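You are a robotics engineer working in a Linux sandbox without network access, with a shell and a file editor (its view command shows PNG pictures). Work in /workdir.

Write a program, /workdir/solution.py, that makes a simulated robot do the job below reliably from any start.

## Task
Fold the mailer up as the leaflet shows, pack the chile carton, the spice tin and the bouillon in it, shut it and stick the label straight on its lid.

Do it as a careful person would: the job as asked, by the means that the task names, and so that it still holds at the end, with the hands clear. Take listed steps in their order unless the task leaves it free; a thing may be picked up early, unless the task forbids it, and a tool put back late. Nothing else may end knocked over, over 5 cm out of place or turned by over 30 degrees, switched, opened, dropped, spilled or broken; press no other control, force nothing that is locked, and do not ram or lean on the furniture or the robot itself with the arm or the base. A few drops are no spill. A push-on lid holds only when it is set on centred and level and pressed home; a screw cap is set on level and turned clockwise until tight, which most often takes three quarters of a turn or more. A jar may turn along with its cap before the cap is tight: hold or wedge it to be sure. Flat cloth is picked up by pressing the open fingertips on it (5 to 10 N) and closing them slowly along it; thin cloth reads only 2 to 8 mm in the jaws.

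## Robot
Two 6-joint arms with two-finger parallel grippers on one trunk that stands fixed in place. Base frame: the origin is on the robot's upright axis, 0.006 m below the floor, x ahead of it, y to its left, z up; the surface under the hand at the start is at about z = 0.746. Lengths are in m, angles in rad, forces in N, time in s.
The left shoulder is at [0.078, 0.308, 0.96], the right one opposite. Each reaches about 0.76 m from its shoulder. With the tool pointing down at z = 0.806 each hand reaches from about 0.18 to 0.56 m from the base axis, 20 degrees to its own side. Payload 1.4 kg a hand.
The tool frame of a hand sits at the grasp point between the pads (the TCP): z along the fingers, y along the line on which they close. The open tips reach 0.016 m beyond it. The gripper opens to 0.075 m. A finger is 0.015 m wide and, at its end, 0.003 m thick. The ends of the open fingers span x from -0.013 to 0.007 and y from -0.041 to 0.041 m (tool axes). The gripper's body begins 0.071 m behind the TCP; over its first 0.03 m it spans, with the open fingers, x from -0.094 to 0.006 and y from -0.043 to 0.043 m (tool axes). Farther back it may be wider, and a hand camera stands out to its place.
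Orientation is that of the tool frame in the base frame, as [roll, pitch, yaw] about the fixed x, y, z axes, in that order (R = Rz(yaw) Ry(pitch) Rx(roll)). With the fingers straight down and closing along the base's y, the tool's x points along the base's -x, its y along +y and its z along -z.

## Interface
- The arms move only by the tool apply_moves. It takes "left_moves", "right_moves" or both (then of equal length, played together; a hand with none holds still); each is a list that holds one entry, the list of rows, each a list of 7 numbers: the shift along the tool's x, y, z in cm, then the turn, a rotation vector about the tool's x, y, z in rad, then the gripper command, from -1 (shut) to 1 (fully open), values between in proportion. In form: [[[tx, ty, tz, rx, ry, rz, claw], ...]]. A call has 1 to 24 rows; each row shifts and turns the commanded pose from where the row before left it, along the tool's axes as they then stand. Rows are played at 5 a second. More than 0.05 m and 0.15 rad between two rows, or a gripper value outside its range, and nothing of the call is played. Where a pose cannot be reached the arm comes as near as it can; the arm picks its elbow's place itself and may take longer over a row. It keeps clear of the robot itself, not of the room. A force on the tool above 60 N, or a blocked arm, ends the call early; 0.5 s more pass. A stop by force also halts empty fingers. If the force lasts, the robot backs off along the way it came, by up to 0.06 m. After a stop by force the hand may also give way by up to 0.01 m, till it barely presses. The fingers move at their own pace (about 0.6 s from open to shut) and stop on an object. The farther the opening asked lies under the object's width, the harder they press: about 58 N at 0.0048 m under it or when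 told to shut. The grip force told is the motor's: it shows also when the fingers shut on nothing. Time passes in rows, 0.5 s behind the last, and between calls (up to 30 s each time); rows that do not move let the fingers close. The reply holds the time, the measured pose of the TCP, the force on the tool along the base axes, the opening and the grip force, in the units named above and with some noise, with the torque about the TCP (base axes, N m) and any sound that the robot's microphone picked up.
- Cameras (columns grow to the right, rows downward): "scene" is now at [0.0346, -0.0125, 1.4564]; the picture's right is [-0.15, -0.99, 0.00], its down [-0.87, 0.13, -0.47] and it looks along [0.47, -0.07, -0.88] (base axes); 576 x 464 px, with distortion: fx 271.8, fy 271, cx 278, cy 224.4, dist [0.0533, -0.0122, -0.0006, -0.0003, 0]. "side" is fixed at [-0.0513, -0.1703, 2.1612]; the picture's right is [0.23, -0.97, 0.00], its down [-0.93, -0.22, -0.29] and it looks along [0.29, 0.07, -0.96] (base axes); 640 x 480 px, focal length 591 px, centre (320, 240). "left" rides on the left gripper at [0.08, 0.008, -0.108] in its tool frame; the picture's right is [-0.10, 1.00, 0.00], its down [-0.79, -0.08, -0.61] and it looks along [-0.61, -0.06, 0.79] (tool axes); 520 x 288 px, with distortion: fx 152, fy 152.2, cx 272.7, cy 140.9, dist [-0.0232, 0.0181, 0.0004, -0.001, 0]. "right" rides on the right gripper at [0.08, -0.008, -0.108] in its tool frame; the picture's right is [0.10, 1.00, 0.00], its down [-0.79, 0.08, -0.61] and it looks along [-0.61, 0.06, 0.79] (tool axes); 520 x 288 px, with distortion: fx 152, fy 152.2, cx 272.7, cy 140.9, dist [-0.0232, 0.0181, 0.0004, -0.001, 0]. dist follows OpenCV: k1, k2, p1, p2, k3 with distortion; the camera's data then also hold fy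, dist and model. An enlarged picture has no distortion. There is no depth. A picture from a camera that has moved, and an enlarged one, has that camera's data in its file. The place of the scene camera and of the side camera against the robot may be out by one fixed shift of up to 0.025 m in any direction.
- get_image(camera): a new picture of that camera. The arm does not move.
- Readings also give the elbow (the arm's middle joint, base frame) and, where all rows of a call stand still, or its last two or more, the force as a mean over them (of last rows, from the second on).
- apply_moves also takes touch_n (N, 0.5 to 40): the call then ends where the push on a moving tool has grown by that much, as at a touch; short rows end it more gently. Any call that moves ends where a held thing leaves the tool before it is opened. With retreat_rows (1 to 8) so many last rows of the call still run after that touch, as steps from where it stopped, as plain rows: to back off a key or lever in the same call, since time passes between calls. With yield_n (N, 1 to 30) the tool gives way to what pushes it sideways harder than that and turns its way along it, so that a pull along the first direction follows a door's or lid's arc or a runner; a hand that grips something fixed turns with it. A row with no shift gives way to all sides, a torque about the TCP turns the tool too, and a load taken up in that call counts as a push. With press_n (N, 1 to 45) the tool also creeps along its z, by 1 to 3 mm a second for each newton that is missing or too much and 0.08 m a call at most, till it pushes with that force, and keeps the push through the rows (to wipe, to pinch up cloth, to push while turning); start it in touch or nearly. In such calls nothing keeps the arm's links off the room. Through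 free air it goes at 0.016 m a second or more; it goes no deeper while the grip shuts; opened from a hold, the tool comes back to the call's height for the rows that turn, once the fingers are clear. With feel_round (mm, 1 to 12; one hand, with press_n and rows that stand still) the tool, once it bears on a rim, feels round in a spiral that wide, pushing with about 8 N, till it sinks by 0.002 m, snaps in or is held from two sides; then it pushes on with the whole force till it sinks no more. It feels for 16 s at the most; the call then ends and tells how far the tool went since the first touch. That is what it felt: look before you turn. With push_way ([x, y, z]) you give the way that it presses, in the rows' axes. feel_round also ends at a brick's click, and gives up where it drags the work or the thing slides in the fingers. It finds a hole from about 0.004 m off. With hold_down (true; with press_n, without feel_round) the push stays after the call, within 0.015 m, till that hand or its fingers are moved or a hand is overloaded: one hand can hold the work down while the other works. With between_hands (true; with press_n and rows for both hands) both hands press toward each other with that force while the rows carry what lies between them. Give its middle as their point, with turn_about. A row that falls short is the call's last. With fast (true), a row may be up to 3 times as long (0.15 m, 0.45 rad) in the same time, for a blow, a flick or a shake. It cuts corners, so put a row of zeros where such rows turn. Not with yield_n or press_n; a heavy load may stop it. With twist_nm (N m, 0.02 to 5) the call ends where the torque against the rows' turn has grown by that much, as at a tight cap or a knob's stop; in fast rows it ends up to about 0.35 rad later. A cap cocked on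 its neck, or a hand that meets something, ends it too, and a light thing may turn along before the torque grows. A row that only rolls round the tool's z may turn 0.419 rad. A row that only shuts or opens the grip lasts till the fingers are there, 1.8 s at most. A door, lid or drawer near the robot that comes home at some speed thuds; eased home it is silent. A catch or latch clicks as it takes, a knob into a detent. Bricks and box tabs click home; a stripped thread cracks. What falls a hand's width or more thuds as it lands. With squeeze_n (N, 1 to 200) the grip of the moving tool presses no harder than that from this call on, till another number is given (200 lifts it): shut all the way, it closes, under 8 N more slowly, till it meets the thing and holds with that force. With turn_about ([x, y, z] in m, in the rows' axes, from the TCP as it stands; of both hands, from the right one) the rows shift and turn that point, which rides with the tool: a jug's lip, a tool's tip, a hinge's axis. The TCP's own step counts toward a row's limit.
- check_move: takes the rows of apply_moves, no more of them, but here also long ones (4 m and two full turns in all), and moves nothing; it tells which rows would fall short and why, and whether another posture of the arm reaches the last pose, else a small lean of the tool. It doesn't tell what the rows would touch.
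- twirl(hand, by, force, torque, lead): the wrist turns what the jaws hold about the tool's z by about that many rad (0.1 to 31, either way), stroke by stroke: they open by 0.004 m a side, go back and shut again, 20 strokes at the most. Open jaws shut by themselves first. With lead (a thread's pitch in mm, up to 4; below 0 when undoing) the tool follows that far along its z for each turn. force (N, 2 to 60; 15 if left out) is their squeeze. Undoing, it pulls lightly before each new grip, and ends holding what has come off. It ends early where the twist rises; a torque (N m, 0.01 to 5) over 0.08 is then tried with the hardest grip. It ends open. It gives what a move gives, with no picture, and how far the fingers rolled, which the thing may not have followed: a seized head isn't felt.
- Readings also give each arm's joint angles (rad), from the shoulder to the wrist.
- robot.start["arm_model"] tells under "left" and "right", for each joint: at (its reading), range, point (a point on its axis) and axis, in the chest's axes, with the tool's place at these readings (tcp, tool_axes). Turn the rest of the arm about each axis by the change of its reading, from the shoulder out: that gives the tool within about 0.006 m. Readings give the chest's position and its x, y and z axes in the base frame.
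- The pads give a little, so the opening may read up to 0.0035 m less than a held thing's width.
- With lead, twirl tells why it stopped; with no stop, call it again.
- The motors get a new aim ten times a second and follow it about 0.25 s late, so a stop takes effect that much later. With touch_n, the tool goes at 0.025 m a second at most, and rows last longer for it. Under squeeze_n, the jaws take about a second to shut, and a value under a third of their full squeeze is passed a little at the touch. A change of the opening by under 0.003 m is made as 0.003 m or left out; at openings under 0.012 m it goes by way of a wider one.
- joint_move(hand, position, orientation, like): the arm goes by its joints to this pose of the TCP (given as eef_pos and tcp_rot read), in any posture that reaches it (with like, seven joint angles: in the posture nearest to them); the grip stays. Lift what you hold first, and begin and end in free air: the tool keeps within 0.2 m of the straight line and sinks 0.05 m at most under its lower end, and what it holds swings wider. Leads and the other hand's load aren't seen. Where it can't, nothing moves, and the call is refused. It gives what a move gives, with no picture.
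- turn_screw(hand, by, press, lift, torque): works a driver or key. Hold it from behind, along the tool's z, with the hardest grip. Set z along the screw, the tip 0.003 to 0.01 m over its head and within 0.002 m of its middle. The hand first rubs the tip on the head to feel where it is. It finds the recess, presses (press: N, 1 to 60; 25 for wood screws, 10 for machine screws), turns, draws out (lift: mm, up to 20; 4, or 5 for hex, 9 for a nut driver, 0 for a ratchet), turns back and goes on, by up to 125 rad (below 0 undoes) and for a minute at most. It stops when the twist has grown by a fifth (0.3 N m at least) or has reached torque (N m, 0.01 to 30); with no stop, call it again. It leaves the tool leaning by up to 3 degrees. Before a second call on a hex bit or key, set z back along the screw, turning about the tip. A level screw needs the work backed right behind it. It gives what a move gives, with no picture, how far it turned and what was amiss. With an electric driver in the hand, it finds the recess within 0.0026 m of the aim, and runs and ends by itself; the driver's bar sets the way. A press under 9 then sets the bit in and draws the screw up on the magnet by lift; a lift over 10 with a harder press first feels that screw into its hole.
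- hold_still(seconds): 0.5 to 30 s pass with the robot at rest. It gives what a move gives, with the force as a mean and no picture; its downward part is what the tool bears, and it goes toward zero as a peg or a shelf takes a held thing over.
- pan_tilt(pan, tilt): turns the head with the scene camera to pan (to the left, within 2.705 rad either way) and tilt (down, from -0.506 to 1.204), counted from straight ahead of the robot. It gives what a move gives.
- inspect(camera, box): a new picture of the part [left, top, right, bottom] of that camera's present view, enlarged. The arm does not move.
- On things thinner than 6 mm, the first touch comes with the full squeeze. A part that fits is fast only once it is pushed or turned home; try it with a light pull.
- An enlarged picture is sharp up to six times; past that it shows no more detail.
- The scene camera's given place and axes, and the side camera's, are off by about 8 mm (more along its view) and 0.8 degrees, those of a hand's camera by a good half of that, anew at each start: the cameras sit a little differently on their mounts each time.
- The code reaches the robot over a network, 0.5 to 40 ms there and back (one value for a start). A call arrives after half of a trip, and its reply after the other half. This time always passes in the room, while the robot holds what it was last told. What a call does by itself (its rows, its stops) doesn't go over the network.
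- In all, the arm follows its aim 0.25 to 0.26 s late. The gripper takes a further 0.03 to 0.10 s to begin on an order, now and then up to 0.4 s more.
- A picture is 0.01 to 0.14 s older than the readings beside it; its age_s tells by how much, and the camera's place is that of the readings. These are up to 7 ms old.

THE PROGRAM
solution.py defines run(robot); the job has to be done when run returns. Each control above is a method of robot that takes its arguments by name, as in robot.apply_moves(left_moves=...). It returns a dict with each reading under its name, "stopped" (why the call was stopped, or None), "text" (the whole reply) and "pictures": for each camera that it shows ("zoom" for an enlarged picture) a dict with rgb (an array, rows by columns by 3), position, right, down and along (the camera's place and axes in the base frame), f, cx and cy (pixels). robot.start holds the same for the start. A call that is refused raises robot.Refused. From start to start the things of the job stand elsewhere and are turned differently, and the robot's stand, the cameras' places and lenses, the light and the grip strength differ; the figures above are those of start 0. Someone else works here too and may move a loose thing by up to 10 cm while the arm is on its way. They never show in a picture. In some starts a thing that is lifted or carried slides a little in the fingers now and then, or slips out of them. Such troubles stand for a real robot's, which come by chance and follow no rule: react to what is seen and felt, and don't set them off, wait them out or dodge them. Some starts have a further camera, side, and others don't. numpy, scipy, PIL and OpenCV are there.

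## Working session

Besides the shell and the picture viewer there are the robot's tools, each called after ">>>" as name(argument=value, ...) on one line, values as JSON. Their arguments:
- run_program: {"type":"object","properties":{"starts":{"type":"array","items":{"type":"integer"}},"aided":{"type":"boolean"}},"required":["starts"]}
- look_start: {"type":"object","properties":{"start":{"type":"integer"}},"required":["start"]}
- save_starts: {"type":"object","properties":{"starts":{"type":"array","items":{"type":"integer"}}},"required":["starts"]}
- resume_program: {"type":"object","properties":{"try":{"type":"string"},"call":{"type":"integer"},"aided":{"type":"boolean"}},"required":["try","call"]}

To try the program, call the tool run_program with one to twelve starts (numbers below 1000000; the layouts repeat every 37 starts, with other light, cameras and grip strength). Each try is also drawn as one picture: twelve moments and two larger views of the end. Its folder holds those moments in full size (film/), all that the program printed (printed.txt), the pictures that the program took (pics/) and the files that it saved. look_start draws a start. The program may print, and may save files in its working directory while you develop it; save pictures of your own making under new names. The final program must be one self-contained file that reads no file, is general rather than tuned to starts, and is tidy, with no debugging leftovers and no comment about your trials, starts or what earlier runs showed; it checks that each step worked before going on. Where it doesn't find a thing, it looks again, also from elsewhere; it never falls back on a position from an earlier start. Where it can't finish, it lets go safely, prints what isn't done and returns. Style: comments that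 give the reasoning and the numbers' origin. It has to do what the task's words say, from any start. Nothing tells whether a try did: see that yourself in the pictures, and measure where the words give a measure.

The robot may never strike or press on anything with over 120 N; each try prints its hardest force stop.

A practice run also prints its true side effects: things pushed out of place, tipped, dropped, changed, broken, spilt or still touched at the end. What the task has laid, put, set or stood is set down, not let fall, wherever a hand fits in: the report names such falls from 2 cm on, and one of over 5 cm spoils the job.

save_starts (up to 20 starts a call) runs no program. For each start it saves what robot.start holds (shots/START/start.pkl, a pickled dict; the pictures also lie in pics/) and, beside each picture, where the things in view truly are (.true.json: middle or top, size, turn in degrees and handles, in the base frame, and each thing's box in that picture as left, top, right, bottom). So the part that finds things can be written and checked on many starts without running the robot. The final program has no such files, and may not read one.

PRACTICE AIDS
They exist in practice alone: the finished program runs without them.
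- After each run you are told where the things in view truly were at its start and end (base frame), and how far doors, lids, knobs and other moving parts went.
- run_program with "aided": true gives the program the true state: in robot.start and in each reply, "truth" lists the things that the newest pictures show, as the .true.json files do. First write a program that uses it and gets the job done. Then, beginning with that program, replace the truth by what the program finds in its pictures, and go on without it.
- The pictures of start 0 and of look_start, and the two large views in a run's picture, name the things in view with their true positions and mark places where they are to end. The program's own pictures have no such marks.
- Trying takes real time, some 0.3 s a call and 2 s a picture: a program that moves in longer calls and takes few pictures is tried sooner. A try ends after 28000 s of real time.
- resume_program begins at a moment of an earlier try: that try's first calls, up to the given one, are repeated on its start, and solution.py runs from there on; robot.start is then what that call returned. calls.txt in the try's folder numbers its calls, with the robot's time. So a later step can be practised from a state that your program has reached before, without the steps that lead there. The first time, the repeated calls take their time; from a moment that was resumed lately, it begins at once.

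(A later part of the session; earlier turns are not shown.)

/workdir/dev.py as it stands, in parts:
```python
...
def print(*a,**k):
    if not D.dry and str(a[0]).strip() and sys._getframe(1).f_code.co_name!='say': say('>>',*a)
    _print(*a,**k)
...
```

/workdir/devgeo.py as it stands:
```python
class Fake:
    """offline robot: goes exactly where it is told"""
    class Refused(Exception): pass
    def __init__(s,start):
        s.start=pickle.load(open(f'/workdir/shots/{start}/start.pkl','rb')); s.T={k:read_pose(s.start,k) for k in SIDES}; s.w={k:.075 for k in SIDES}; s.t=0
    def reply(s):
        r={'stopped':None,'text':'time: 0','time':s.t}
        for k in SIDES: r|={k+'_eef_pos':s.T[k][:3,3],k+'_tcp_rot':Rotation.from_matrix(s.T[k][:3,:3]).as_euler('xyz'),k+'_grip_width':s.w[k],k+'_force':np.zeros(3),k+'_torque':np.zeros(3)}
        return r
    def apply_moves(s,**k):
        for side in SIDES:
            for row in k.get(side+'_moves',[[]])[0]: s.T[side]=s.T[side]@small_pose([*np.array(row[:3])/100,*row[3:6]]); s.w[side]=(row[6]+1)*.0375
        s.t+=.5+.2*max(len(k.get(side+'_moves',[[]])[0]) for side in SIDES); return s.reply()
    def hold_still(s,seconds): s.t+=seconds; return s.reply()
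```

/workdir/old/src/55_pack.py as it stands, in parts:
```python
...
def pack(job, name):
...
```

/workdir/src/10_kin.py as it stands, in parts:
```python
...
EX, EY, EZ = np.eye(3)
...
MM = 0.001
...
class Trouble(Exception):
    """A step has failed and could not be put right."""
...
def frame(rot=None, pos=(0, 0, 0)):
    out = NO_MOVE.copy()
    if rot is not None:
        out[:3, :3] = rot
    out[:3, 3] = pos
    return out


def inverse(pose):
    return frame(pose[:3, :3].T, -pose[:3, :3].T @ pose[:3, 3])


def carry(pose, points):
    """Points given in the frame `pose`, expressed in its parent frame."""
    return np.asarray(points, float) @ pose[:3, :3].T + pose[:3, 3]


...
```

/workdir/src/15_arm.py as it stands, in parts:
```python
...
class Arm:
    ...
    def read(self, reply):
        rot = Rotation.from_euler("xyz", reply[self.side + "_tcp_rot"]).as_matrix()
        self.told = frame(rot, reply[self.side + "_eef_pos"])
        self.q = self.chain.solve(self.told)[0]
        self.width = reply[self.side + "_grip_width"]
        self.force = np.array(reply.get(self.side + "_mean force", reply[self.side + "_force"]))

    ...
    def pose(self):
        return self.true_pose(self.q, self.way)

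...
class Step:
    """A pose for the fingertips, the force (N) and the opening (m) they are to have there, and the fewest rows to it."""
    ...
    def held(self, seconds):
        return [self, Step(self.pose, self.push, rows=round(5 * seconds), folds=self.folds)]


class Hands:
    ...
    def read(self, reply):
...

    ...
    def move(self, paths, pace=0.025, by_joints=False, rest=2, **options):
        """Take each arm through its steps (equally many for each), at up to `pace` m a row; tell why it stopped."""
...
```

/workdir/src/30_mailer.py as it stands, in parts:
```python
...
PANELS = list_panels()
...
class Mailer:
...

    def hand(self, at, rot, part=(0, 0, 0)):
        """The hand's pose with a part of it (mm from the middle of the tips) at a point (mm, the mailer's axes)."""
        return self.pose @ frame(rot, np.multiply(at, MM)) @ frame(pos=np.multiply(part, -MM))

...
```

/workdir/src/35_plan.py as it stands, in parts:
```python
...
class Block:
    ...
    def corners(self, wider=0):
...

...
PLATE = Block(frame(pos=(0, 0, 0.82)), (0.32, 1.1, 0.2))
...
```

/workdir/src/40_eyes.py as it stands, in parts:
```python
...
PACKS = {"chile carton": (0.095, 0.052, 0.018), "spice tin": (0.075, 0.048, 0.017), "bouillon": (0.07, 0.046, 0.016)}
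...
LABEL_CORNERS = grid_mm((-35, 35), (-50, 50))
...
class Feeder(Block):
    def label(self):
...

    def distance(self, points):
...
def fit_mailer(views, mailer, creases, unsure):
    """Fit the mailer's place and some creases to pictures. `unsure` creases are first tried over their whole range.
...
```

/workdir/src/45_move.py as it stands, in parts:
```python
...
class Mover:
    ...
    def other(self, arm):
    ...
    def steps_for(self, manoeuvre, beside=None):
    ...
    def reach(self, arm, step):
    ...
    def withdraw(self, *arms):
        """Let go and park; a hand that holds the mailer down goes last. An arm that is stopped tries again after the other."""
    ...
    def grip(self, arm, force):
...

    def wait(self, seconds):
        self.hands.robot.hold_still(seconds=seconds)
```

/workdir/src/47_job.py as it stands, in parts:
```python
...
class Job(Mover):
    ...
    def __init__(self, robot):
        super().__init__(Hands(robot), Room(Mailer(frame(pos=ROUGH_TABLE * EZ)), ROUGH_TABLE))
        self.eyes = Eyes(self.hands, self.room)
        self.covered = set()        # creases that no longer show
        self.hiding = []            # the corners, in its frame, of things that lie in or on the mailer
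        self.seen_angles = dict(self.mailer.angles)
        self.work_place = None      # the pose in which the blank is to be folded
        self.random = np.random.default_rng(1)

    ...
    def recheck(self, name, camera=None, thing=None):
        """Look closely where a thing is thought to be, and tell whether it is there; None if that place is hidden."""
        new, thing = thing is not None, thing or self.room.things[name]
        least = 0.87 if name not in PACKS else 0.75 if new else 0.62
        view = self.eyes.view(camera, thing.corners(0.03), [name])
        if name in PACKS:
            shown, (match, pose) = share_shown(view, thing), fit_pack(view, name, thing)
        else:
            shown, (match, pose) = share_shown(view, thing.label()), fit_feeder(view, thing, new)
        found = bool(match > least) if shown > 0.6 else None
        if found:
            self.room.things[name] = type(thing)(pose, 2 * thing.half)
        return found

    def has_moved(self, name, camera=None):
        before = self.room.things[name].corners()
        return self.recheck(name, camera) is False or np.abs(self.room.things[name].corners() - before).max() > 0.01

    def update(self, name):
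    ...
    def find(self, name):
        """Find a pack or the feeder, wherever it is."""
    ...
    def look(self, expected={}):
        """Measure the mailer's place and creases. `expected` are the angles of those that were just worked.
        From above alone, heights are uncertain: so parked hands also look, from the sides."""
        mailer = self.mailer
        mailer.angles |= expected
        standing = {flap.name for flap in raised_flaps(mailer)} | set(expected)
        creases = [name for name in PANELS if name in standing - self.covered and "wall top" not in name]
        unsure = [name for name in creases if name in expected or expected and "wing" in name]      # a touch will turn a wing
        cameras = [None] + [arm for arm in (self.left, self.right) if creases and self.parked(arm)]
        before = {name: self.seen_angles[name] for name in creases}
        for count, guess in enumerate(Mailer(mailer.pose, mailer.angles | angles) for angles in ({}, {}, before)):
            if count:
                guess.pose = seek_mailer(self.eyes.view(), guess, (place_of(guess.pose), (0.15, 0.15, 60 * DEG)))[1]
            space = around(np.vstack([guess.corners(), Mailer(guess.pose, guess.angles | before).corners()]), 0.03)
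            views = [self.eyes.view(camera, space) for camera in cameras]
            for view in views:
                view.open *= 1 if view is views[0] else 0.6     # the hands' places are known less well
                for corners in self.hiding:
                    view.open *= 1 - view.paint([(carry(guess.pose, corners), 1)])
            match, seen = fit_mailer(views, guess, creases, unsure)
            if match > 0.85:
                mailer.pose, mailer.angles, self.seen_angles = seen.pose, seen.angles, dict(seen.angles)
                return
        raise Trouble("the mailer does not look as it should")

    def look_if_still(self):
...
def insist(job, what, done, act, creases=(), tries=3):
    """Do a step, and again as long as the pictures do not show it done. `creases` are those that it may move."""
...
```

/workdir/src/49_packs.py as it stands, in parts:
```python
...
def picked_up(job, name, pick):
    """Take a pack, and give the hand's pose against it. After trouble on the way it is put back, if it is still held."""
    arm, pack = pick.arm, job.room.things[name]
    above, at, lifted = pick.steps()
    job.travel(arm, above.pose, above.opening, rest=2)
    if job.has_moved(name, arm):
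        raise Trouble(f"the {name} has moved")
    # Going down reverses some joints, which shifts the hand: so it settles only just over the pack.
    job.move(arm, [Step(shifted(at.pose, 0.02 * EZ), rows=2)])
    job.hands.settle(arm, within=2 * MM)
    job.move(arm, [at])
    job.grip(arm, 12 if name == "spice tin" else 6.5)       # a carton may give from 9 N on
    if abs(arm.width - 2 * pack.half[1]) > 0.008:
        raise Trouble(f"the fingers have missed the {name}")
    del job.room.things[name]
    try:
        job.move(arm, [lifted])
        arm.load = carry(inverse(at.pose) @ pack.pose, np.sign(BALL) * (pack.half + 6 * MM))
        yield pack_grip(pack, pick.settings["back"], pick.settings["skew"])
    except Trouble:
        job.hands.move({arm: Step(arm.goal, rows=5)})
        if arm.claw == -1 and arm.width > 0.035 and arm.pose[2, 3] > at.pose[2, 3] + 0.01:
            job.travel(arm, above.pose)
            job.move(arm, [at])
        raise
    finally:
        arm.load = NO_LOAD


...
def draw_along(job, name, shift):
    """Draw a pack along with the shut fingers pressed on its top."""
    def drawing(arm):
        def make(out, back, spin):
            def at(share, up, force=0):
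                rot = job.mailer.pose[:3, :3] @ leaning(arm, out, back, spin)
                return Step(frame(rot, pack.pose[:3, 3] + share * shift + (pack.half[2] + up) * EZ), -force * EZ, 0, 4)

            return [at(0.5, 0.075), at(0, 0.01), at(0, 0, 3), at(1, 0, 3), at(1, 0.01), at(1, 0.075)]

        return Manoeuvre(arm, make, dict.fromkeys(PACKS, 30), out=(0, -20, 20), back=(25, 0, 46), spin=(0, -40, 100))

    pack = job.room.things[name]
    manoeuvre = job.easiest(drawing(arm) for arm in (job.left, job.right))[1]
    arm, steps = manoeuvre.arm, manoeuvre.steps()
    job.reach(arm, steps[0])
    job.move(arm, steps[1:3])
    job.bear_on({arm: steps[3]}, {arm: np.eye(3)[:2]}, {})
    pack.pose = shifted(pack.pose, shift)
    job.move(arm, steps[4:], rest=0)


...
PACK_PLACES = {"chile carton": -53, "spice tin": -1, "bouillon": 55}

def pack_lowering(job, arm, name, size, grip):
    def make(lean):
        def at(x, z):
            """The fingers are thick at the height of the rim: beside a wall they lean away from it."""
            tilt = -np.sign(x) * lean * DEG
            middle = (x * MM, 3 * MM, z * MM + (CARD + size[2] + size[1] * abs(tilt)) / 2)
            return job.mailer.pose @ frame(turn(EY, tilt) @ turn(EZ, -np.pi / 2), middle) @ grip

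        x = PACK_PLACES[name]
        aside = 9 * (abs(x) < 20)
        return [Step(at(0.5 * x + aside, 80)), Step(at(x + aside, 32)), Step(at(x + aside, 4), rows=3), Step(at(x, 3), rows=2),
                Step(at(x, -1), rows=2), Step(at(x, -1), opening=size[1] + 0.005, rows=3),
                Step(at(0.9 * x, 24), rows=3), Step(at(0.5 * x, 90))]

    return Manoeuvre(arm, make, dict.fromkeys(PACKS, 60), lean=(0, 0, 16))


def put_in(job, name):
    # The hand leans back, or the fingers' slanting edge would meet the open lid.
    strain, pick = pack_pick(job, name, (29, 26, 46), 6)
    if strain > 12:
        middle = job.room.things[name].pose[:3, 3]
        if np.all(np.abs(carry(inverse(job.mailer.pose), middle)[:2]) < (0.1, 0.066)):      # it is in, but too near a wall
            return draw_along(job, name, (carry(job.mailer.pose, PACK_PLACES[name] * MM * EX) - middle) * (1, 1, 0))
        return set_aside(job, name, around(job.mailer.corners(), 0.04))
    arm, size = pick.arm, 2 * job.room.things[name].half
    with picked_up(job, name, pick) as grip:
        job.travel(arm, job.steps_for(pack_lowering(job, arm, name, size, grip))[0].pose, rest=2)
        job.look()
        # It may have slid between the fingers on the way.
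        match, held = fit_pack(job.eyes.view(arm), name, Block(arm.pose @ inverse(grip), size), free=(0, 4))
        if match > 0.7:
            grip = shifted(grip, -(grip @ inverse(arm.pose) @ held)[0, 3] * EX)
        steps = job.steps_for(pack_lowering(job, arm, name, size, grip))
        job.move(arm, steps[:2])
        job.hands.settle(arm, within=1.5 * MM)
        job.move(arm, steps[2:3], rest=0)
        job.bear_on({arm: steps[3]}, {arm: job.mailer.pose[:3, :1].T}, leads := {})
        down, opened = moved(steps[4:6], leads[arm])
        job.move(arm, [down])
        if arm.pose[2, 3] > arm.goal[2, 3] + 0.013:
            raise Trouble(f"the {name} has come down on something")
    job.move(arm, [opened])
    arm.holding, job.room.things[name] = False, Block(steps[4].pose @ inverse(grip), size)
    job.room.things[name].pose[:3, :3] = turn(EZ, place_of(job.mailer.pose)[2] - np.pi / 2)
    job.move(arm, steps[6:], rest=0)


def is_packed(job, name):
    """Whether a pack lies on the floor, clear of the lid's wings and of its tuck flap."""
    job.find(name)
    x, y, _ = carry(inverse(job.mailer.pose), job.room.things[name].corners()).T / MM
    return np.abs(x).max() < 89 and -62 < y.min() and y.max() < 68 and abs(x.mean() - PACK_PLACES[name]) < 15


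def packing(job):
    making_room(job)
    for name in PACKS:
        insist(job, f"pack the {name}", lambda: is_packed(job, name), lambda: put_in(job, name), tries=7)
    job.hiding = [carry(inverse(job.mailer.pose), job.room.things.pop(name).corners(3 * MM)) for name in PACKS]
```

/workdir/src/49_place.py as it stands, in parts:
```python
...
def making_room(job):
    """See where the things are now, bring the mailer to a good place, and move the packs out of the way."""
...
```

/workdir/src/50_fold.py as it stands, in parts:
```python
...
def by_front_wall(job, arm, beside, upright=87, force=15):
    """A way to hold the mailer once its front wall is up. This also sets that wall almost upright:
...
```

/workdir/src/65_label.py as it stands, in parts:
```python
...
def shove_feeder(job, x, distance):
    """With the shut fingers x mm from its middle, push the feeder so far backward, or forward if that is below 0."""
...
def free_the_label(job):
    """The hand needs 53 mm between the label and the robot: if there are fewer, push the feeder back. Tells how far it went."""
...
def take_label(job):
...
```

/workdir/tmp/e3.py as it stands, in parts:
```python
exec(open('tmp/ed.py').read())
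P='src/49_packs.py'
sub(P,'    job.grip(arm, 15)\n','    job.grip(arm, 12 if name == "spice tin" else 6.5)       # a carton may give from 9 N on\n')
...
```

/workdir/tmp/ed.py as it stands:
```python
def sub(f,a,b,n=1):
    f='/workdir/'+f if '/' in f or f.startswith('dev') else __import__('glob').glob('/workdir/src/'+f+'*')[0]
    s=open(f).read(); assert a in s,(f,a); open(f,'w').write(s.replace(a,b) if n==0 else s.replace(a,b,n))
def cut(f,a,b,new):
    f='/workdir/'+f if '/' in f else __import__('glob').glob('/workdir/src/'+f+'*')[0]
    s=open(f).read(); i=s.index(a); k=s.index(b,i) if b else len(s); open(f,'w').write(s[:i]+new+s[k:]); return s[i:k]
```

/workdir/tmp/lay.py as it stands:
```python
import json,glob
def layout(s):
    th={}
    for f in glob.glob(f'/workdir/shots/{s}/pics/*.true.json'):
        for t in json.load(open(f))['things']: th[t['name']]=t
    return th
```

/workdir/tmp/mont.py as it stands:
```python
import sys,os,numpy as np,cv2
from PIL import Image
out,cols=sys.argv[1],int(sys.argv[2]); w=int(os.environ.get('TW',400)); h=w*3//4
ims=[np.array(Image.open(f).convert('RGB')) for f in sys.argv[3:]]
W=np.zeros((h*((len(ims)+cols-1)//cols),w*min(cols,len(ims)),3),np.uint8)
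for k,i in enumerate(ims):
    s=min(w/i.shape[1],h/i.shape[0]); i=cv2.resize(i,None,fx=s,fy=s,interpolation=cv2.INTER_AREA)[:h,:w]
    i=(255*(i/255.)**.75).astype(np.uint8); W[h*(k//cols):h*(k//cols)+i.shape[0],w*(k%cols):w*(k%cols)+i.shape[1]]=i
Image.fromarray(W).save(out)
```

View /workdir/tmp/o.png

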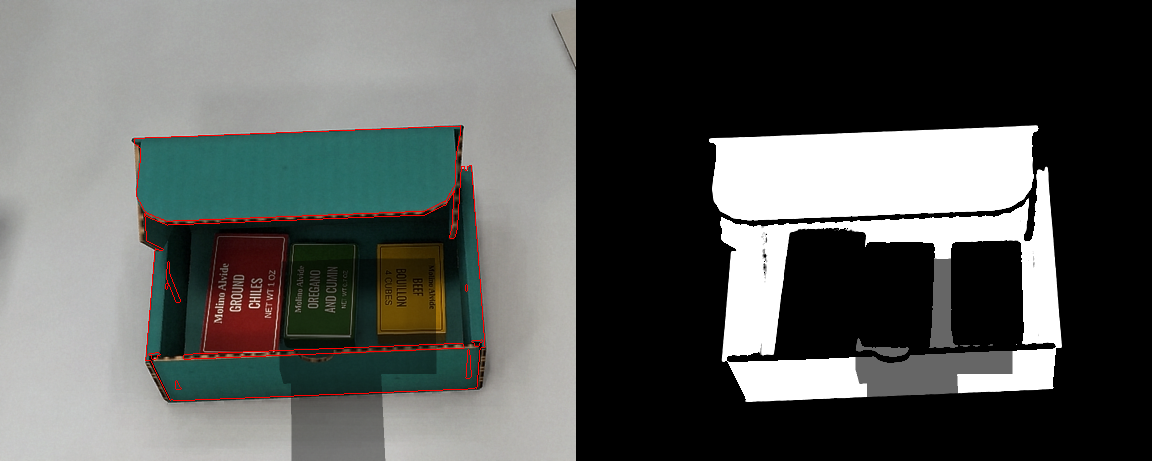

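```bash
cd /workdir && python3 - <<'E'
exec(open('tmp/ed.py').read())
P='src/49_packs.py'
sub('15','''        self.width = reply[self.side + "_grip_width"]
''','''        self.width, self.grip_force = reply[self.side + "_grip_width"], reply[self.side + "_grip_force"]
''')
sub('45','''    def wait(self, seconds):''','''    def clasp(self, arm, width, force):
        """Grip gently. The first touch of a grip by force can crush a carton, so this closes by small steps till the force is there.
        The gripper makes no step under 3 mm: each goes by way of a wider opening."""
        opening, arm.holding = width + 3 * MM, True
        while opening > width - 4 * MM:
            self.move(arm, [*Step(arm.goal, opening=opening + 4 * MM).held(0.4), *Step(arm.goal, opening=opening).held(0.4)], squeeze_n=200)
            if arm.grip_force > force:
                return arm.width < width + 8 * MM
            opening -= 0.8 * MM if arm.grip_force < force / 3 else 0.4 * MM       # a mm makes about 6 N
        return False

    def wait(self, seconds):''')
sub(P,'''    job.grip(arm, 12 if name == "spice tin" else 6.5)       # a carton may give from 9 N on
    if abs(arm.width - 2 * pack.half[1]) > 0.008:
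''','''    if not job.clasp(arm, 2 * pack.half[1], 7 if name == "spice tin" else 3.3):
''')
sub(P,"if arm.claw == -1 and arm.width > 0.035 and arm.pose","if arm.grip_force > 1 and arm.pose")
sub(P,'''    arm, steps = manoeuvre.arm, manoeuvre.steps()
    job.reach(arm, steps[0])
    job.move(arm, steps[1:3])''','''    arm, steps = manoeuvre.arm, manoeuvre.steps()
    job.steadying = job.other(arm)
    by_front_wall(job, job.steadying, steps, upright=91)       # or the box would slide along
    steps = job.steps_for(manoeuvre)
    job.reach(arm, steps[0])
    job.move(arm, steps[1:3])''')
sub(P,'Draw a pack along with','Draw a pack along in the box, with')
sub(P,'out=(0, -20, 20), back=(25, 0, 46), spin=(0, -40, 100))','out=(25, -20, 40), back=(15, 0, 46), spin=(40, -40, 100))')
sub(P,'''def pack_lowering(job, arm, name, size, grip):''','''def in_mailer(job, name):
    """A pack's corners: their x, y and z (mm) in the mailer's frame."""
    return carry(inverse(job.mailer.pose), job.room.things[name].corners()).T / MM


def overhang(job, name):
    """How many mm a pack reaches from its own place into that of the next."""
    return in_mailer(job, name)[0].max() - PACK_PLACES[name] - PACKS[name][1] / 2 / MM


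def pack_lowering(job, arm, x, size, grip):''')
sub(P,'''        x = PACK_PLACES[name]
        aside''','''        aside''')
sub(P,"Step(at(0.5 * x + aside, 80))","Step(at(0.9 * x + aside / 2, 80))")
sub(P,"def put_in(job, name):","def put_in(job, name, x):")
sub(P,'''        middle = job.room.things[name].pose[:3, 3]
        if np.all(np.abs(carry(inverse(job.mailer.pose), middle)[:2]) < (0.1, 0.066)):      # it is in, but too near a wall
            return draw_along(job, name, (carry(job.mailer.pose, PACK_PLACES[name] * MM * EX) - middle) * (1, 1, 0))''','''        middle = job.room.things[name].pose[:3, 3]
        if job.mailer.encloses(middle):      # but it lies too near a wall
            return draw_along(job, name, (carry(job.mailer.pose, x * MM * EX) - middle) * (1, 1, 0))''')
s=open(P).read().replace("pack_lowering(job, arm, name, size, grip)","pack_lowering(job, arm, x, size, grip)"); open(P,'w').write(s)
sub(P,'''        job.move(arm, steps[2:3], rest=0)
''','''        job.move(arm, steps[2:3], rest=0)
        if arm.pose[2, 3] > arm.goal[2, 3] + 8 * MM:
            job.room_lacking = min(job.room_lacking + 3, 8)
            raise Trouble(f"the {name} has come down on something")
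''')
sub(P,'''        if arm.pose[2, 3] > arm.goal[2, 3] + 0.013:
            raise Trouble(f"the {name} has come down on something")
''','')
cut(P,'def is_packed(job, name):',None,'''def is_packed(job, name):
    """Whether a pack lies clear of the lid's wings and of its tuck flap, and leaves room for the next."""
    job.find(name)
    x, y, _ = in_mailer(job, name)
    return x.min() > -89 and overhang(job, name) < 11 and -62 < y.min() and y.max() < 68


def packing(job):
    making_room(job)
    for name in 2 * list(PACKS):      # twice, as one may have pushed another
        insist(job, f"pack the {name}", lambda: is_packed(job, name), lambda: put_in(job, name, PACK_PLACES[name] + job.room_lacking), tries=7)
        job.room_lacking = 0.7 * max(overhang(job, name), 0)
    job.hiding = [carry(inverse(job.mailer.pose), job.room.things.pop(name).corners(3 * MM)) for name in PACKS]


''')
sub('30','''    def hand(self, at''','''    def encloses(self, point):
        """Whether a point lies over the floor."""
        return np.all(np.abs(carry(inverse(self.pose), point)[:2]) < PANELS["floor"][3].max(0)[:2])

    def hand(self, at''')
sub('47','''        self.random =''','''        self.room_lacking = 0       # mm by which the next pack has to go beside its place
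        self.random =''')
sub('47','''            match, seen = fit_mailer(views, guess, creases, unsure)
            if match > 0.85:
                mailer.pose, mailer.angles, self.seen_angles = seen.pose, seen.angles, dict(seen.angles)
                return
        raise Trouble("the mailer does not look as it should")
''','''            fits.append(fit_mailer(views, guess, creases, unsure))
            if fits[-1][0] > 0.85:
                break
        match, seen = max(fits, key=lambda fit: fit[0])
        if match < 0.72:
            raise Trouble("the mailer does not look as it should")
        for thing in self.room.things.values():
            if mailer.encloses(thing.pose[:3, 3]):
                thing.pose = seen.pose @ inverse(mailer.pose) @ thing.pose
        mailer.pose, mailer.angles, self.seen_angles = seen.pose, seen.angles, dict(seen.angles)
''')
sub('47','''        before = {name: self.seen_angles[name] for name in creases}
''','''        before, fits = {name: self.seen_angles[name] for name in creases}, []
''')
E
grep -n "class Block" -A16 src/*.py | cut -d- -f3- | head -24; cat src/65_label.py
```

```text
src/35_plan.py:61:class Block:
    """A box-shaped thing: its pose and half its size."""

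    def __init__(self, pose, size):
        self.pose, self.half = pose, np.divide(size, 2)

    def corners(self, wider=0):
        return carry(self.pose, CUBE * (self.half + wider))

    def distance(self, points):
        beyond = np.abs(carry(inverse(self.pose), points)) - self.half
        return np.linalg.norm(np.maximum(beyond, 0), axis=-1) + np.minimum(beyond.max(-1), 0)


class Flap:
    """A panel of the mailer where it stands."""

# ----------------------------------------------------------------- the label

LABEL_PLACE = (20, 1)       # its middle on the lid (mm), from the leaflet's view from above
LID_TOP = 65


def lid_frame(mailer):
    """The mailer's frame as the shut lid has it: the back wall may lean a little."""
    return mailer.pose @ mailer.folded()["lid"] @ inverse(mailer.folded({"back wall": 90, "lid": 90})["lid"])


def label_transfer(job, arm, camera):
    """Take the label by its overhang, peel it off, set its far edge on the lid, and swing the rest down about that.
    The hand comes from the label's front, or slanting from a side; `camera` tells on which side its camera is."""
    label = job.room.things["label feeder"].pose @ LABEL_ON_FEEDER

    def make(slant, bend, low):
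        def taking(share, opening, under=0, back=0):
            """Near the robot the hand cannot come level: then the lower finger bends the overhang up to meet the other.
            That finger may be some mm `under` the label's edge, and drawn `back`."""
            run, rise = polar(36, share * bend)
            edge = frame(turn(EX, -bend * DEG), np.array([0, -14 - run, rise]) * MM)
            return Step(label @ edge @ frame(pos=(0, -back * MM, opening / 2 - under * MM)) @ grip, None, opening, 3)

        def laying(pitch, chord, up=0):
            run, rise = polar(86, chord)
            tip = np.array([LABEL_PLACE[0], LABEL_PLACE[1] + 54 - run, LID_TOP + rise + up]) * MM
            return Step(lid @ frame(turn(EX, -pitch * DEG), tip) @ frame(pos=-0.013 * EY) @ grip, rows=4)

        lid = lid_frame(job.mailer)
        grip = frame(turn(EZ, slant * DEG) @ pointing(EY, camera * EX), np.array([slant / 6, 13 - abs(slant) / 18, 0]) * MM)
        opened = laying(low, 7).pose @ inverse(grip) @ frame(pos=0.008 * EZ) @ grip
        under = np.interp(bend, (50, 75), (9, 6))
        return [taking(0, 0.056, under, 28), taking(0, 0.056, under, bend / 12), taking(0.5, 0.045), taking(0.9, 0.025), taking(1, 0),
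                Step(shifted(taking(1, 0).pose, 0.11 * EZ), rows=12),
                laying(62, 70, 25), laying(62, 70), laying((62 + low) / 2, 50), laying(low, 28), laying(low, 7),
                Step(opened, opening=0.018, rows=3), Step(shifted(opened, job.mailer.way((0, -0.045, 0.01))), rows=5)]

    return Manoeuvre(arm, make, {"label feeder": 0, "lid": 10}, slant=(0, *sorted((-25 * camera, 80 * camera))), bend=(20, 10, 75), low=(32, 28, 62))


def label_pin(job, arm):
    """Hold the laid label down, or it would come off with the finger that its glue has touched."""
    def make(x, out, back, spin):
        above, on = (Mailer(lid_frame(job.mailer)).hand((LABEL_PLACE[0] + arm.sign * x, LABEL_PLACE[1] + 36, LID_TOP + z),
                                                        leaning(arm, out, back, spin)) for z in (25, 1))
        return [Step(above, opening=0), Step(on, rows=4), Step(on, -9 * EZ, rows=3)]

    return Manoeuvre(arm, make, {"lid": 30}, x=(10, 0, 25), out=(40, 10, 65), back=(0, -20, 20), spin=(40, -60, 130))


def label_dabbing(job, arm):
    """Press the label on all along with both fingertips."""
    def make(back):
        steps = []
        for y in np.linspace(43, -43, 7):
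            above, on = (Mailer(lid_frame(job.mailer)).hand((LABEL_PLACE[0], LABEL_PLACE[1] + y, LID_TOP + z), leaning(arm, 0, back)) for z in (9, 0))
            steps += [Step(above, rows=2), Step(on, rows=2), *Step(on, -10 * EZ, rows=3).held(0.8), Step(above, NO_PUSH, rows=3)]
        return [Step(shifted(steps[0].pose, 0.03 * EZ), opening=0.036), *steps]

    return Manoeuvre(arm, make, {"lid": 30}, back=(3, 0, 20))


def turn_box(job, pose):
    """Turn the shut box to a pose, between fingers at two opposite corners."""
    mailer, paths = job.mailer, {}
    for arm in (job.left, job.right):
        end = -arm.sign * np.sign(place_of(inverse(mailer.pose) @ pose)[2])
        above, near, on = job.steps_for(stop_finger(job, arm, end, arm.sign * 65))
        job.reach(arm, above)
        turned = [blend(mailer.pose, pose, share) @ inverse(mailer.pose) for share in np.linspace(0, 1, 6)]
        paths[arm] = [near, *(Step(change @ on.pose, rows=3) for change in turned), Step(turned[-1] @ near.pose, rows=3)]
    job.look_if_still()
    job.move_both(paths)
    mailer.pose = pose


def plan_transfer(job):
    """The easiest transfer. If the wrist cannot roll far enough between feeder and lid, the box is first turned to suit."""
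    things, feeder, pose, plans = job.room.things, job.room.things["label feeder"], job.mailer.pose, []
    things["label feeder"] = Block(feeder.pose, FEEDER_SIZE)        # for this plan the label is no obstacle
    for angle in (0, 18, -18, 32):
        if all(plan[0] > 5 + abs(angle) / 6 for plan in plans):
            job.mailer.pose = pose @ on_table(0, 0, angle * DEG)
            strain, transfer = job.easiest(label_transfer(job, arm, camera) for arm in (job.right, job.left) for camera in (1, -1))
            plans.append((strain + abs(angle) / 6, angle, job.mailer.pose, transfer))
    things["label feeder"], job.mailer.pose = feeder, pose
    _, angle, pose, transfer = min(plans, key=lambda plan: plan[0])
    if angle:
        turn_box(job, pose)
        job.withdraw(job.left, job.right)
        job.look()
    return transfer


def shove_feeder(job, x, distance):
    """With the shut fingers x mm from its middle, push the feeder so far backward, or forward if that is below 0."""
    def pushing(arm):
        def make(out, back, spin):
            return [Step(feeder.pose @ frame(leaning(arm, out, back, spin), np.array([x, -np.sign(distance) * y, z]) * MM), opening=0, rows=3)
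                    for y, z in ((72, 80), (72, 24), (66, 24))]

        return Manoeuvre(arm, make, {"label feeder": 8}, out=(0, -40, 40), back=(0, -30, 30), spin=(0, -120, 120))

    feeder = job.room.things["label feeder"]
    manoeuvre, shift = job.easiest(pushing(arm) for arm in (job.left, job.right))[1], distance * feeder.pose[:3, 1]
    arm, (above, near, on) = manoeuvre.arm, manoeuvre.steps()
    job.reach(arm, above)
    job.move(arm, [near, on], rest=0)
    push_along(job, arm, [Step(shifted(on.pose, share * shift), 2 * unit(shift), rows=2) for share in np.linspace(0.25, 1, 4)])
    feeder.pose = shifted(feeder.pose, shift)
    job.move(arm, [Step(shifted(step.pose, shift), NO_PUSH, rows=3) for step in (near, above)])


def free_the_label(job):
    """The hand needs 53 mm between the label and the robot: if there are fewer, push the feeder back. Tells how far it went."""
    def gaps():
        job.find("label feeder")
        return PLATE.distance(carry(job.room.things["label feeder"].label().pose, LABEL_CORNERS[::2]))

    if gaps().min() > 0.053:
        return 0
    before = job.room.things["label feeder"].pose
    insist(job, "push the feeder back", lambda: gaps().min() > 0.068, lambda: shove_feeder(job, (-50, 50)[gaps().argmin()], 0.03), tries=7)
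    return (inverse(before) @ job.room.things["label feeder"].pose)[1, 3]


def take_label(job):
    job.park(job.left, job.right)
    transfer = plan_transfer(job)
    arm, steps = transfer.arm, transfer.steps()
    job.travel(arm, steps[0].pose, steps[0].opening, rest=2)
    job.hands.settle(arm)
    if job.has_moved("label feeder", arm):
        raise Trouble("the feeder has moved")
    job.move(arm, steps[1:2])
    job.move(arm, steps[2:4])
    job.move(arm, steps[4:5], rest=5, squeeze_n=20)
    job.move(arm, steps[5:6])
    return transfer


def lay_label(job, transfer):
    arm, other = transfer.arm, job.other(transfer.arm)
    job.reach(arm, transfer.steps()[6])
    if job.recheck("label feeder"):
        print("The label has stayed on the feeder.")
        return
    job.look()
    steps = transfer.steps()
    job.move(arm, steps[6:7])
    job.hands.settle(arm)
    job.move(arm, steps[7:11])
    above, *pinning = job.steps_for(label_pin(job, other), steps[10:])
    job.reach(other, above)
    job.steadying = other
    job.move(other, pinning)
    job.move(arm, steps[11:12])
    job.move(arm, steps[12:])
    job.park(arm)


def label_offset(job):
    """How far (m, m, rad) the label on the lid is from its place; None if there is none."""
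    place = lid_frame(job.mailer) @ frame(pos=np.array([*LABEL_PLACE, LID_TOP]) * MM)
    lid = carry(lid_frame(job.mailer), grid_mm((-88, 88), (-60, 63), (LID_TOP,)))
    view = job.eyes.view(points=around(lid, 0.02))
    view.open *= view.paint([(lid, 1)])
    match, label = fit_shape(view, 1 - view.coloured("mailer"), place, LABEL_CORNERS)
    return place_of(inverse(place) @ label) if match > 0.7 else None


def labelling(job):
    def attempt():
        nonlocal transfer, pushed
        if not transfer:        # after trouble on the way, the label is still in the hand
            pushed += free_the_label(job)
            transfer = take_label(job)
        lay_label(job, transfer)
        transfer = None

    transfer, pushed = None, 0
    job.hiding.append(grid_mm((-60, 75), (-58, 58), (LID_TOP,)))
    insist(job, "lay the label on the lid", lambda: label_offset(job) is not None, attempt, tries=5)
    dabbing = job.easiest(label_dabbing(job, arm) for arm in (job.left, job.right))[1]
    insist(job, "press the label on", lambda: dabbing.performed, lambda: job.perform(dabbing), ["lid"])
    keep_shut(job)
    if pushed:
        shove_feeder(job, 0, -pushed)
        job.withdraw(job.left, job.right)
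    offset = label_offset(job)
    if offset is None or np.linalg.norm(offset[:2]) > 0.015 or abs(offset[2]) > 8 * DEG:
        raise Trouble("the label does not sit straight in its place")
```

```bash
cd /workdir && W=150 ./lq 26 681 790 | head -70
```

```text
683 recheck label feeder None True 1.00 err 0,-1,0/-0
684 recheck label feeder None True 1.00 err 0,-1,0/-0
685 recheck label feeder None True 1.00 err 0,-1,0/-0
easiest r shove_feeder 0,-15,0 label feeder:6
687 shove_feeder r392,-217,60 e-6,-13,7 f0,-2,5 |
688 push_along r394,-209,60 e-8,-19,7 f-1,-6,4 |
689 push_along r394,-209,60 e-8,-18,7 f0,-8,4 |
690 push_along r394,-209,60 e-8,-18,7 f-1,-8,3 |
691 push_along r395,-202,60 e-1,-6,7 f-1,-8,4 | LAB255,-366,814/-92/0 FEE288,-367,776/-92/0
692 push_along r395,-202,60 e-1,-6,7 f0,-8,5 |
693 push_along r395,-202,60 e-1,-5,7 f-1,-9,5 |
694 push_along r397,-195,60 e7,7,7 f-1,-9,7 | LAB269,-370,814/-86/0 FEE302,-368,776/-86/0
695 push_along r399,-187,60 e5,-1,7 f0,-11,7 |
696 shove_feeder r397,-193,116 e2,-2,2 f1,-1,-1 |
697 insist r397,-193,146 e4,2,0 f0,0,-1 |
702 recheck label feeder None True 0.99 err 0,0,0/-0
703 recheck label feeder None True 1.00 err 0,0,0/-0
705 shove_feeder r312,-180,60 e-1,-2,-1 f-1,-1,0 |
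706 push_along r312,-172,60 e-1,-4,-1 f-1,-5,4 |
707 push_along r312,-172,60 e-1,-4,-1 f-1,-5,3 |
708 push_along r312,-172,60 e-1,-4,-1 f-1,-6,2 |
709 push_along r312,-165,60 e-1,-11,-1 f0,-8,3 |
710 push_along r312,-165,60 e-1,-10,-1 f0,-9,3 |
711 push_along r312,-165,60 e-4,-1,-1 f-2,-9,4 | LAB275,-369,814/-89/0 FEE308,-368,776/-89/0
712 push_along r312,-157,60 e-4,-8,-1 f-1,-11,6 |
713 push_along r312,-157,60 e-8,10,0 f-2,-10,4 | LAB288,-369,814/-93/0 FEE321,-371,776/-93/0
714 push_along r312,-150,60 e-9,23,2 f-3,-8,4 | LAB298,-368,814/-97/0 FEE330,-373,776/-97/0
>> While trying to push the feeder back: the finger has slipped off.
715 insist r312,-150,90 e-4,2,2 f-1,0,-2 | LAB297,-369,814/-97/0
720 recheck label feeder None True 0.97 err 0,-6,0/-1
725 recheck label feeder right False 0.78
>> While trying to lay the label on the lid: the feeder has moved.
726 insist r353,-156,124 e0,6,3 f0,1,-1 |
label offset None
732 recheck label feeder None True 0.99 err 0,0,0/-0
737 recheck label feeder right False 0.81
>> While trying to lay the label on the lid: the feeder has moved.
738 insist r354,-153,125 e-1,8,7 f0,-1,-2 |
label offset None
744 recheck label feeder None True 0.99 err 0,0,0/-0
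749 recheck label feeder right False 0.81
>> While trying to lay the label on the lid: the feeder has moved.
750 insist r353,-153,125 e-1,7,5 f0,0,0 |
label offset None
756 recheck label feeder None True 0.99 err 0,0,0/-0
761 recheck label feeder right False 0.82
>> While trying to lay the label on the lid: the feeder has moved.
762 insist r354,-153,125 e0,5,4 f0,0,-1 |
label offset None
768 recheck label feeder None True 0.99 err 0,0,0/-0
773 recheck label feeder right False 0.82
>> While trying to lay the label on the lid: the feeder has moved.
774 insist r353,-153,125 e-1,3,4 f1,-1,0 |
label offset None
FAIL Trouble('could not lay the label on the lid') phases:2916 labelling:2741 insist:1413
```

```bash
cd /workdir && ls runs/085_start26/pics | tail -22 | tr '\n' ' '; sed -n 74,110p src/40_eyes.py
```

```text
822_zoom.json 822_zoom.png 823_zoom.json 823_zoom.png 824_zoom.json 824_zoom.png 825_zoom.json 825_zoom.png 826_zoom.json 826_zoom.png 832_zoom.json 832_zoom.png 835_zoom.json 835_zoom.png 836_zoom.json 836_zoom.png 837_zoom.json 837_zoom.png 838_zoom.json 838_zoom.png 839_zoom.json 839_zoom.png def fit_shape(view, target, pose, corners, free=(0, 1, 5)):
    """Fit a convex shape's pose to a picture of it; `free` tells which of small_pose's numbers may change.
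    Gives the likeness and the pose."""
    def posed(changes):
        return pose @ small_pose(np.eye(6)[:, free] @ changes)

    def draw(view, changes, level):
        return view.paint([(carry(posed(changes), corners), 1)], level)

    pixel = view.pixel_size(pose)
    steps, spreads = np.repeat([[pixel, pixel / np.abs(corners).max()], [0.02, 0.3]], 3, axis=1)[:, free]
    levels = np.clip(np.array([6, 6, 3, 1.5, 0.7]) * MM / pixel, 1, 24).astype(int)
    changes = fit_pictures({view: target}, draw, steps, spreads, levels)
    return likeness(view, target, draw(view, changes, 2), 2), posed(changes)


def share_shown(view, thing):
    return view.sample(view.project(carry(thing.pose, np.vstack([CUBE, BALL]) * thing.half))[None], view.open).mean()


def fit_pack(view, name, pack, free=(0, 1, 5)):
    near = view.paint([(pack.corners(0.025), 1)])
    return fit_shape(view, near * filled(view.coloured(name), int(0.012 / view.pixel_size(pack.pose)) | 1), pack.pose, CUBE * pack.half, free)


def fit_feeder(view, feeder, new):
    """Only the label's part that lies on the feeder's dark top is used."""
    top = carry(feeder.pose @ LABEL_ON_FEEDER, grid_mm((-50, 50), (-12, 72)))
    view.open = view.open * view.paint([(top, 1)])
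    light = soft(view.rgb.min(-1))
    dark, pale = np.percentile(light[view.open > 0.5], (20, 80)) if view.open.max() > 0.5 else (0, 1)
    target = filled(np.clip(3 * (light - dark) / (pale - dark + 1e-3) - 1, 0, 1), int(0.008 / view.pixel_size(feeder.pose)) | 1)
    match, label = fit_shape(view, target, feeder.pose @ LABEL_ON_FEEDER, LABEL_CORNERS)
    rims = np.array([grid_mm((-43,), (0, 20, 40)), grid_mm((43,), (0, 20, 40)), grid_mm((-20, 0, 20), (60,))])
    framed = not new or view.sample(view.project(carry(label, rims)), target).mean(1).max() < 0.4      # unlike a corner of the table
    return match * (framed and pale > 1.6 * dark), label @ inverse(LABEL_ON_FEEDER)
```

```bash
cd /workdir && python3 tmp/mont.py tmp/o.png 2 runs/085_start26/pics/826_zoom.png runs/085_start26/pics/832_zoom.png
```

```text
(no output)
```

View /workdir/tmp/o.png

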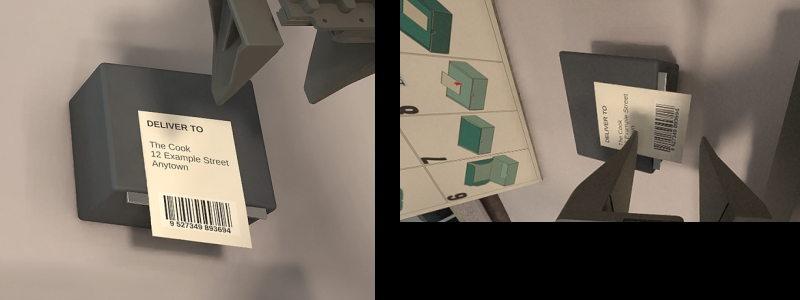

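```bash
cd /workdir && python3 - <<'E'
exec(open('tmp/ed.py').read())
sub('47','''        least = 0.87 if name not in PACKS else 0.75 if new else 0.62
''','''        least = 0.87 if name not in PACKS and (new or not camera) else 0.75 if new else 0.62      # a near hand shades the thing
''')
sub('47','''        before = self.room.things[name].corners()
        return self.recheck(name, camera) is False or np.abs(self.room.things[name].corners() - before).max() > 0.01
''','''        """Whether someone has moved a thing since it was found. A view that has told so wrongly is not asked again."""
        before = self.room.things[name].corners()
        if np.allclose(before, self.missed_at.pop(name, np.inf), atol=5 * MM):
            return False
        if self.recheck(name, camera) is False or not np.allclose(self.room.things[name].corners(), before, atol=0.01):
            self.missed_at[name] = before
        return name in self.missed_at
''')
sub('47','''        self.random =''','''        self.missed_at = {}         # the corners at which a hand last failed to see a thing
        self.random =''')
cut('65','def free_the_label(job):','def take_label(job):','''def free_the_label(job):
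    """The hand needs 53 mm between the label and the robot: if there are fewer, push the feeder back. Tells whether it did."""
    def gaps():
        job.find("label feeder")
        return PLATE.distance(carry(job.room.things["label feeder"].label().pose, LABEL_CORNERS[::2]))

    if is_tight := gaps().min() < 0.053:
        insist(job, "push the feeder back", lambda: gaps().min() > 0.06, lambda: shove_feeder(job, (-50, 50)[gaps().argmin()], 0.025), tries=7)
    return is_tight


def return_feeder(job, home):
    def way_home():
        job.find("label feeder")
        return (inverse(job.room.things["label feeder"].pose) @ home)[1, 3]

    insist(job, "push the feeder to its place", lambda: way_home() > -0.02, lambda: shove_feeder(job, 0, way_home() + 0.01))


''')
sub('65','''    if is_tight := gaps().min() < 0.053:
        insist(job, "push the feeder back", lambda: gaps().min() > 0.06, lambda: shove_feeder(job, (-50, 50)[gaps().argmin()], 0.025), tries=7)
    return is_tight
''','''    if gaps().min() > 0.053:
        return []
    home = job.room.things["label feeder"].pose
    insist(job, "push the feeder back", lambda: gaps().min() > 0.06, lambda: shove_feeder(job, (-50, 50)[gaps().argmin()], 0.025), tries=7)
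    return [home]
''')
sub('65',"Tells whether it did.","Then gives where it stood.")
sub('65','''        nonlocal transfer, pushed
''','''        nonlocal transfer
''')
sub('65',"pushed += free_the_label(job)","homes.extend(free_the_label(job))")
sub('65',"transfer, pushed = None, 0","transfer, homes = None, []")
sub('65','''    if pushed:
        shove_feeder(job, 0, -pushed)
        job.withdraw(job.left, job.right)
''','''    if homes:
        return_feeder(job, homes[0])
''')
E
grep -h "label offset [-0-9]" runs/08[345]_start*/log.txt | awk '{print $3}' | uniq | tr '\n' ' '; cat dry; sed -n 1,40p tmp/hdr.py | cut -c1-200
```

```text
-1,5,0 6,0,-1 4,3,0 4,2,0 7,5,1 7,4,1 5,-4,0 0,1,0 8,3,0 8,-1,-1 8,3,0 -1,2,-1 7,2,0 -8,-1,0 5,5,-1 -1,2,0 -2,2,0 1,1,-1 5,-7,-1 1,3,1 4,1,0 4,2,-1 6,-1,-1 13,-3,-1 13,-2,-1 9,3,0 9,2,0 2,3,-1 -2,-3,0 -2,-3,1 7,-4,-1 7,-5,-1 5,-2,-1 5,-1,-1 #!/bin/bash
# ./dry "list of layouts" "[phases]" : offline dry run on two cores
python3 tmp/dry.py "list($1)[0::2]" "$2" > tmp/d0.txt 2>&1 & python3 tmp/dry.py "list($1)[1::2]" "$2" > tmp/d1.txt 2>&1; wait; cat tmp/d0.txt tmp/d1.txt | sort -n -s -k1,1 | cut -c1-${W:-250}
import glob,os
os.chdir('/workdir'); os.environ['OMP_NUM_THREADS']=os.environ['OPENBLAS_NUM_THREADS']='1'
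exec(compile(''.join(open(f).read() for f in sorted(glob.glob('src/[0-9]*.py'))+['dev.py','devgeo.py','tmp/lay.py']),'<src>','exec'))
D.dry=True
LF={n:(T[0] if isinstance(T,tuple) else T) for n,T in (lambda L:L.items() if isinstance(L,dict) else enumerate(L))(pickle.load(open('tmp/leaflets.pkl','rb')))}
def _look(s,expected={}): s.mailer.angles|=expected
Job.look=_look; Job.find=lambda s,n:None; Job.recheck=lambda *a:where()!="lay_label"; Job.has_moved=lambda *a,**k:False
Eyes.view=lambda *a,**k:None
def fit_pack(v,n,b,free=0): return 1,b.pose
BOX={'front wall':87,'back wall':87}
for s in SIDES: BOX|={s+' front ear':90,s+' back ear':90,s+' outer wall':90,s+' wall top':90,s+' inner wall':90}
def fake(pos=(.42,0),yaw=-90,angles=None,n=None):
    j=D.job=Job(Rec(Fake(31))); j.room.slack=0; z=.74
    if n is not None:
        L=layout(n); z=L['mailer']['centre'][2]
        if pos is None: pos,yaw=L['mailer']['centre'][:2],L['mailer']['yaw']
        P=lambda k:frame(turn(EZ,L[k]['yaw']*DEG),L[k]['centre'])
        j.room.things={k:Block(P(k),PACKS[k]) for k in PACKS}|{'label feeder':Feeder(P('label')@inverse(LABEL_ON_FEEDER),FEEDER_SIZE),'leaflet':Block(LF[n]@LEAFLET_FACE@frame(pos=(0,.15,-.04)),(.43,.3
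    j.mailer.pose=on_table(*pos,yaw*DEG,z); j.mailer.angles|=angles or {}; j.room.table=z-.0015
    j.hands.move({a:Step(j.rest_pose(a),opening=0) for a in (j.left,j.right)},by_joints=True); return j
def bare_table(j,arm):
    T=inverse(j.room.things['leaflet'].pose@inverse(LEAFLET_FACE@frame(pos=(0,.15,-.04)))); y=j.room.things['leaflet'].pose[1,3]
    return lambda P:bool(np.all((P[:,1]<y+.95)&(P[:,1]>y-.2)&(P[:,0]>.2)))

@hook(Hands,'read')
def _(old,s,r):
    old(s,r)
    for a in s.arms.values(): a.q=a.aim
def walls(j):
    j.mailer.angles|={'front wall':81,'back wall':84,'right lid wing':2,'left lid wing':8}; [j.room.things.pop(k) for k in PACKS]; j.mailer.pose=choose_work_place(j,work_area(j.mailer))
```

```bash
cd /workdir && for s in 29 35 33 30; do grep -E "take_label|lay_label|label offset [-0-9]|recheck label feeder right" runs/085_start$s/log.txt | sed 's/ \(CAR\|TIN\|BOU\)[-0-9,\/]*//g; s/ f[-0-9,]*//; s/take_label //; s/lay_label //' | grep -v " l[0-9]" | cut -c5-80 | head -13 | tr '\n' ';'; echo; echo; done
```

```text
recheck labeleeder right None 0.99;r317,63,85 e0,-2,-5 |;r317,65,94 e-2,-4,-6 | LAB498,-288,829/-67/0;r318,60,84 e-4,-3,-3 | LAB499,-287,831/-67/0;r318,60,194 e-4,-1,3 | LAB495,-291,923/-66/38;travel | LAB433,-10,890/-87/69;r20,29,172 e-1,-2,-1 | LAB433,-11,887/-87/69;r20,-30,78 e5,1,-1 | MAI393,13,749/-88/0 LAB399,-20,825/-88/2;r20,-24,84 e6,0,-4 | LAB397,-20,823/-88/8;r20,-69,94 e4,1,-3 | LAB395,-21,813/-88/2;travel | MAI393,12,749/-87/0;l offset 13,-3,-1;l offset 13,-2,-1;

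echeck labeleeder right True 0.90;echeck labeleeder right True 0.99 err 4,1,0/-0;recheck labeleeder right True 0.98 err 4,1,0/-0;recheck labeleeder right True 0.98 err 5,1,0/-0;recheck labeleeder right True 0.98 err 3,2,0/-0;recheck labeleeder right True 0.98 err 4,2,0/-0;recheck labeleeder right True 0.98 err 4,1,0/-0;recheck labeleeder right True 0.98 err 5,1,0/-0;recheck labeleeder right True 0.98 err 5,1,0/-0;recheck labeleeder right True 0.98 err 4,2,0/-0;recheck labeleeder right True 0.98 err 5,1,0/-0;recheck labeleeder right True 0.98 err 3,1,0/-0;recheck labeleeder right True 0.98 err 4,1,0/-0;

travel | LAB426,123,885/-87/69;r30,37,67 e1,-4,-1 | LAB390,122,820/-87/1;l offset -2,-3,0;l offset -2,-3,1;

echeck labeleeder right False 0.93;recheck labeleeder right None 0.99;recheck labeleeder right False 0.91;recheck labeleeder right None 0.99;recheck labeleeder right False 0.63;recheck labeleeder right None 0.91;recheck labeleeder right True 0.98 err 1,1,0/1;r413,-17,84 e1,-3,-6 |;r414,-14,95 e1,1,3 | LAB434,-413,837/-102/0;r413,-19,87 e-2,-2,-1 | LAB433,-413,834/-102/1;r413,-19,197 e1,-1,2 | LAB425,-415,923/-103/42;travel | LAB437,-12,885/-87/68;r23,26,172 e-1,-1,-2 | LAB438,-15,884/-87/68;
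```

```bash
cd /workdir && cat > tmp/lb.py <<'E'
import glob,re,sys
for d in sorted(sum((glob.glob(f'runs/{r}_start*') for r in sys.argv[1:]),[])):
    L=open(d+'/log.txt').read()
    t=re.findall(r'take_label r\S+ e(-?\d+)',L); l=re.findall(r'lay_label r\S+ e(-?\d+)',L); o=re.findall(r'label offset (-?\d\S+)',L)
    if o: print(d[5:].replace('_start','/'),'take',t[-2],'hover',l[-4],'laid',l[-3],'->',o[-1],end=' | ')
E
python3 tmp/lb.py 083 084 085
```

```text
083/0 take 1 hover 1 laid 1 -> -1,5,0 | 083/11 take 1 hover 1 laid 3 -> 6,0,-1 | 083/18 take -2 hover 0 laid 0 -> 4,2,0 | 083/22 take -3 hover -1 laid 1 -> 7,4,1 | 083/23 take -3 hover -2 laid 2 -> 5,-4,0 | 083/3 take -1 hover 0 laid -2 -> 0,1,0 | 083/5 take -3 hover -1 laid 1 -> 8,3,0 | 083/7 take -2 hover 0 laid 3 -> 8,-1,-1 | 083/8 take -2 hover 0 laid 1 -> 8,3,0 | 084/12 take 2 hover 2 laid 0 -> -1,2,-1 | 084/19 take -1 hover 1 laid 2 -> 7,2,0 | 084/20 take 4 hover 1 laid 3 -> -8,-1,0 | 084/24 take -3 hover -1 laid 3 -> 5,5,-1 | 084/27 take 2 hover 0 laid 2 -> -2,2,0 | Traceback (most recent call last):
  File "/workdir/tmp/lb.py", line 5, in <module>
    if o: print(d[5:].replace('_start','/'),'take',t[-2],'hover',l[-4],'laid',l[-3],'->',o[-1],end=' | ')
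                                                   ~^^^^
IndexError: list index out of range
```

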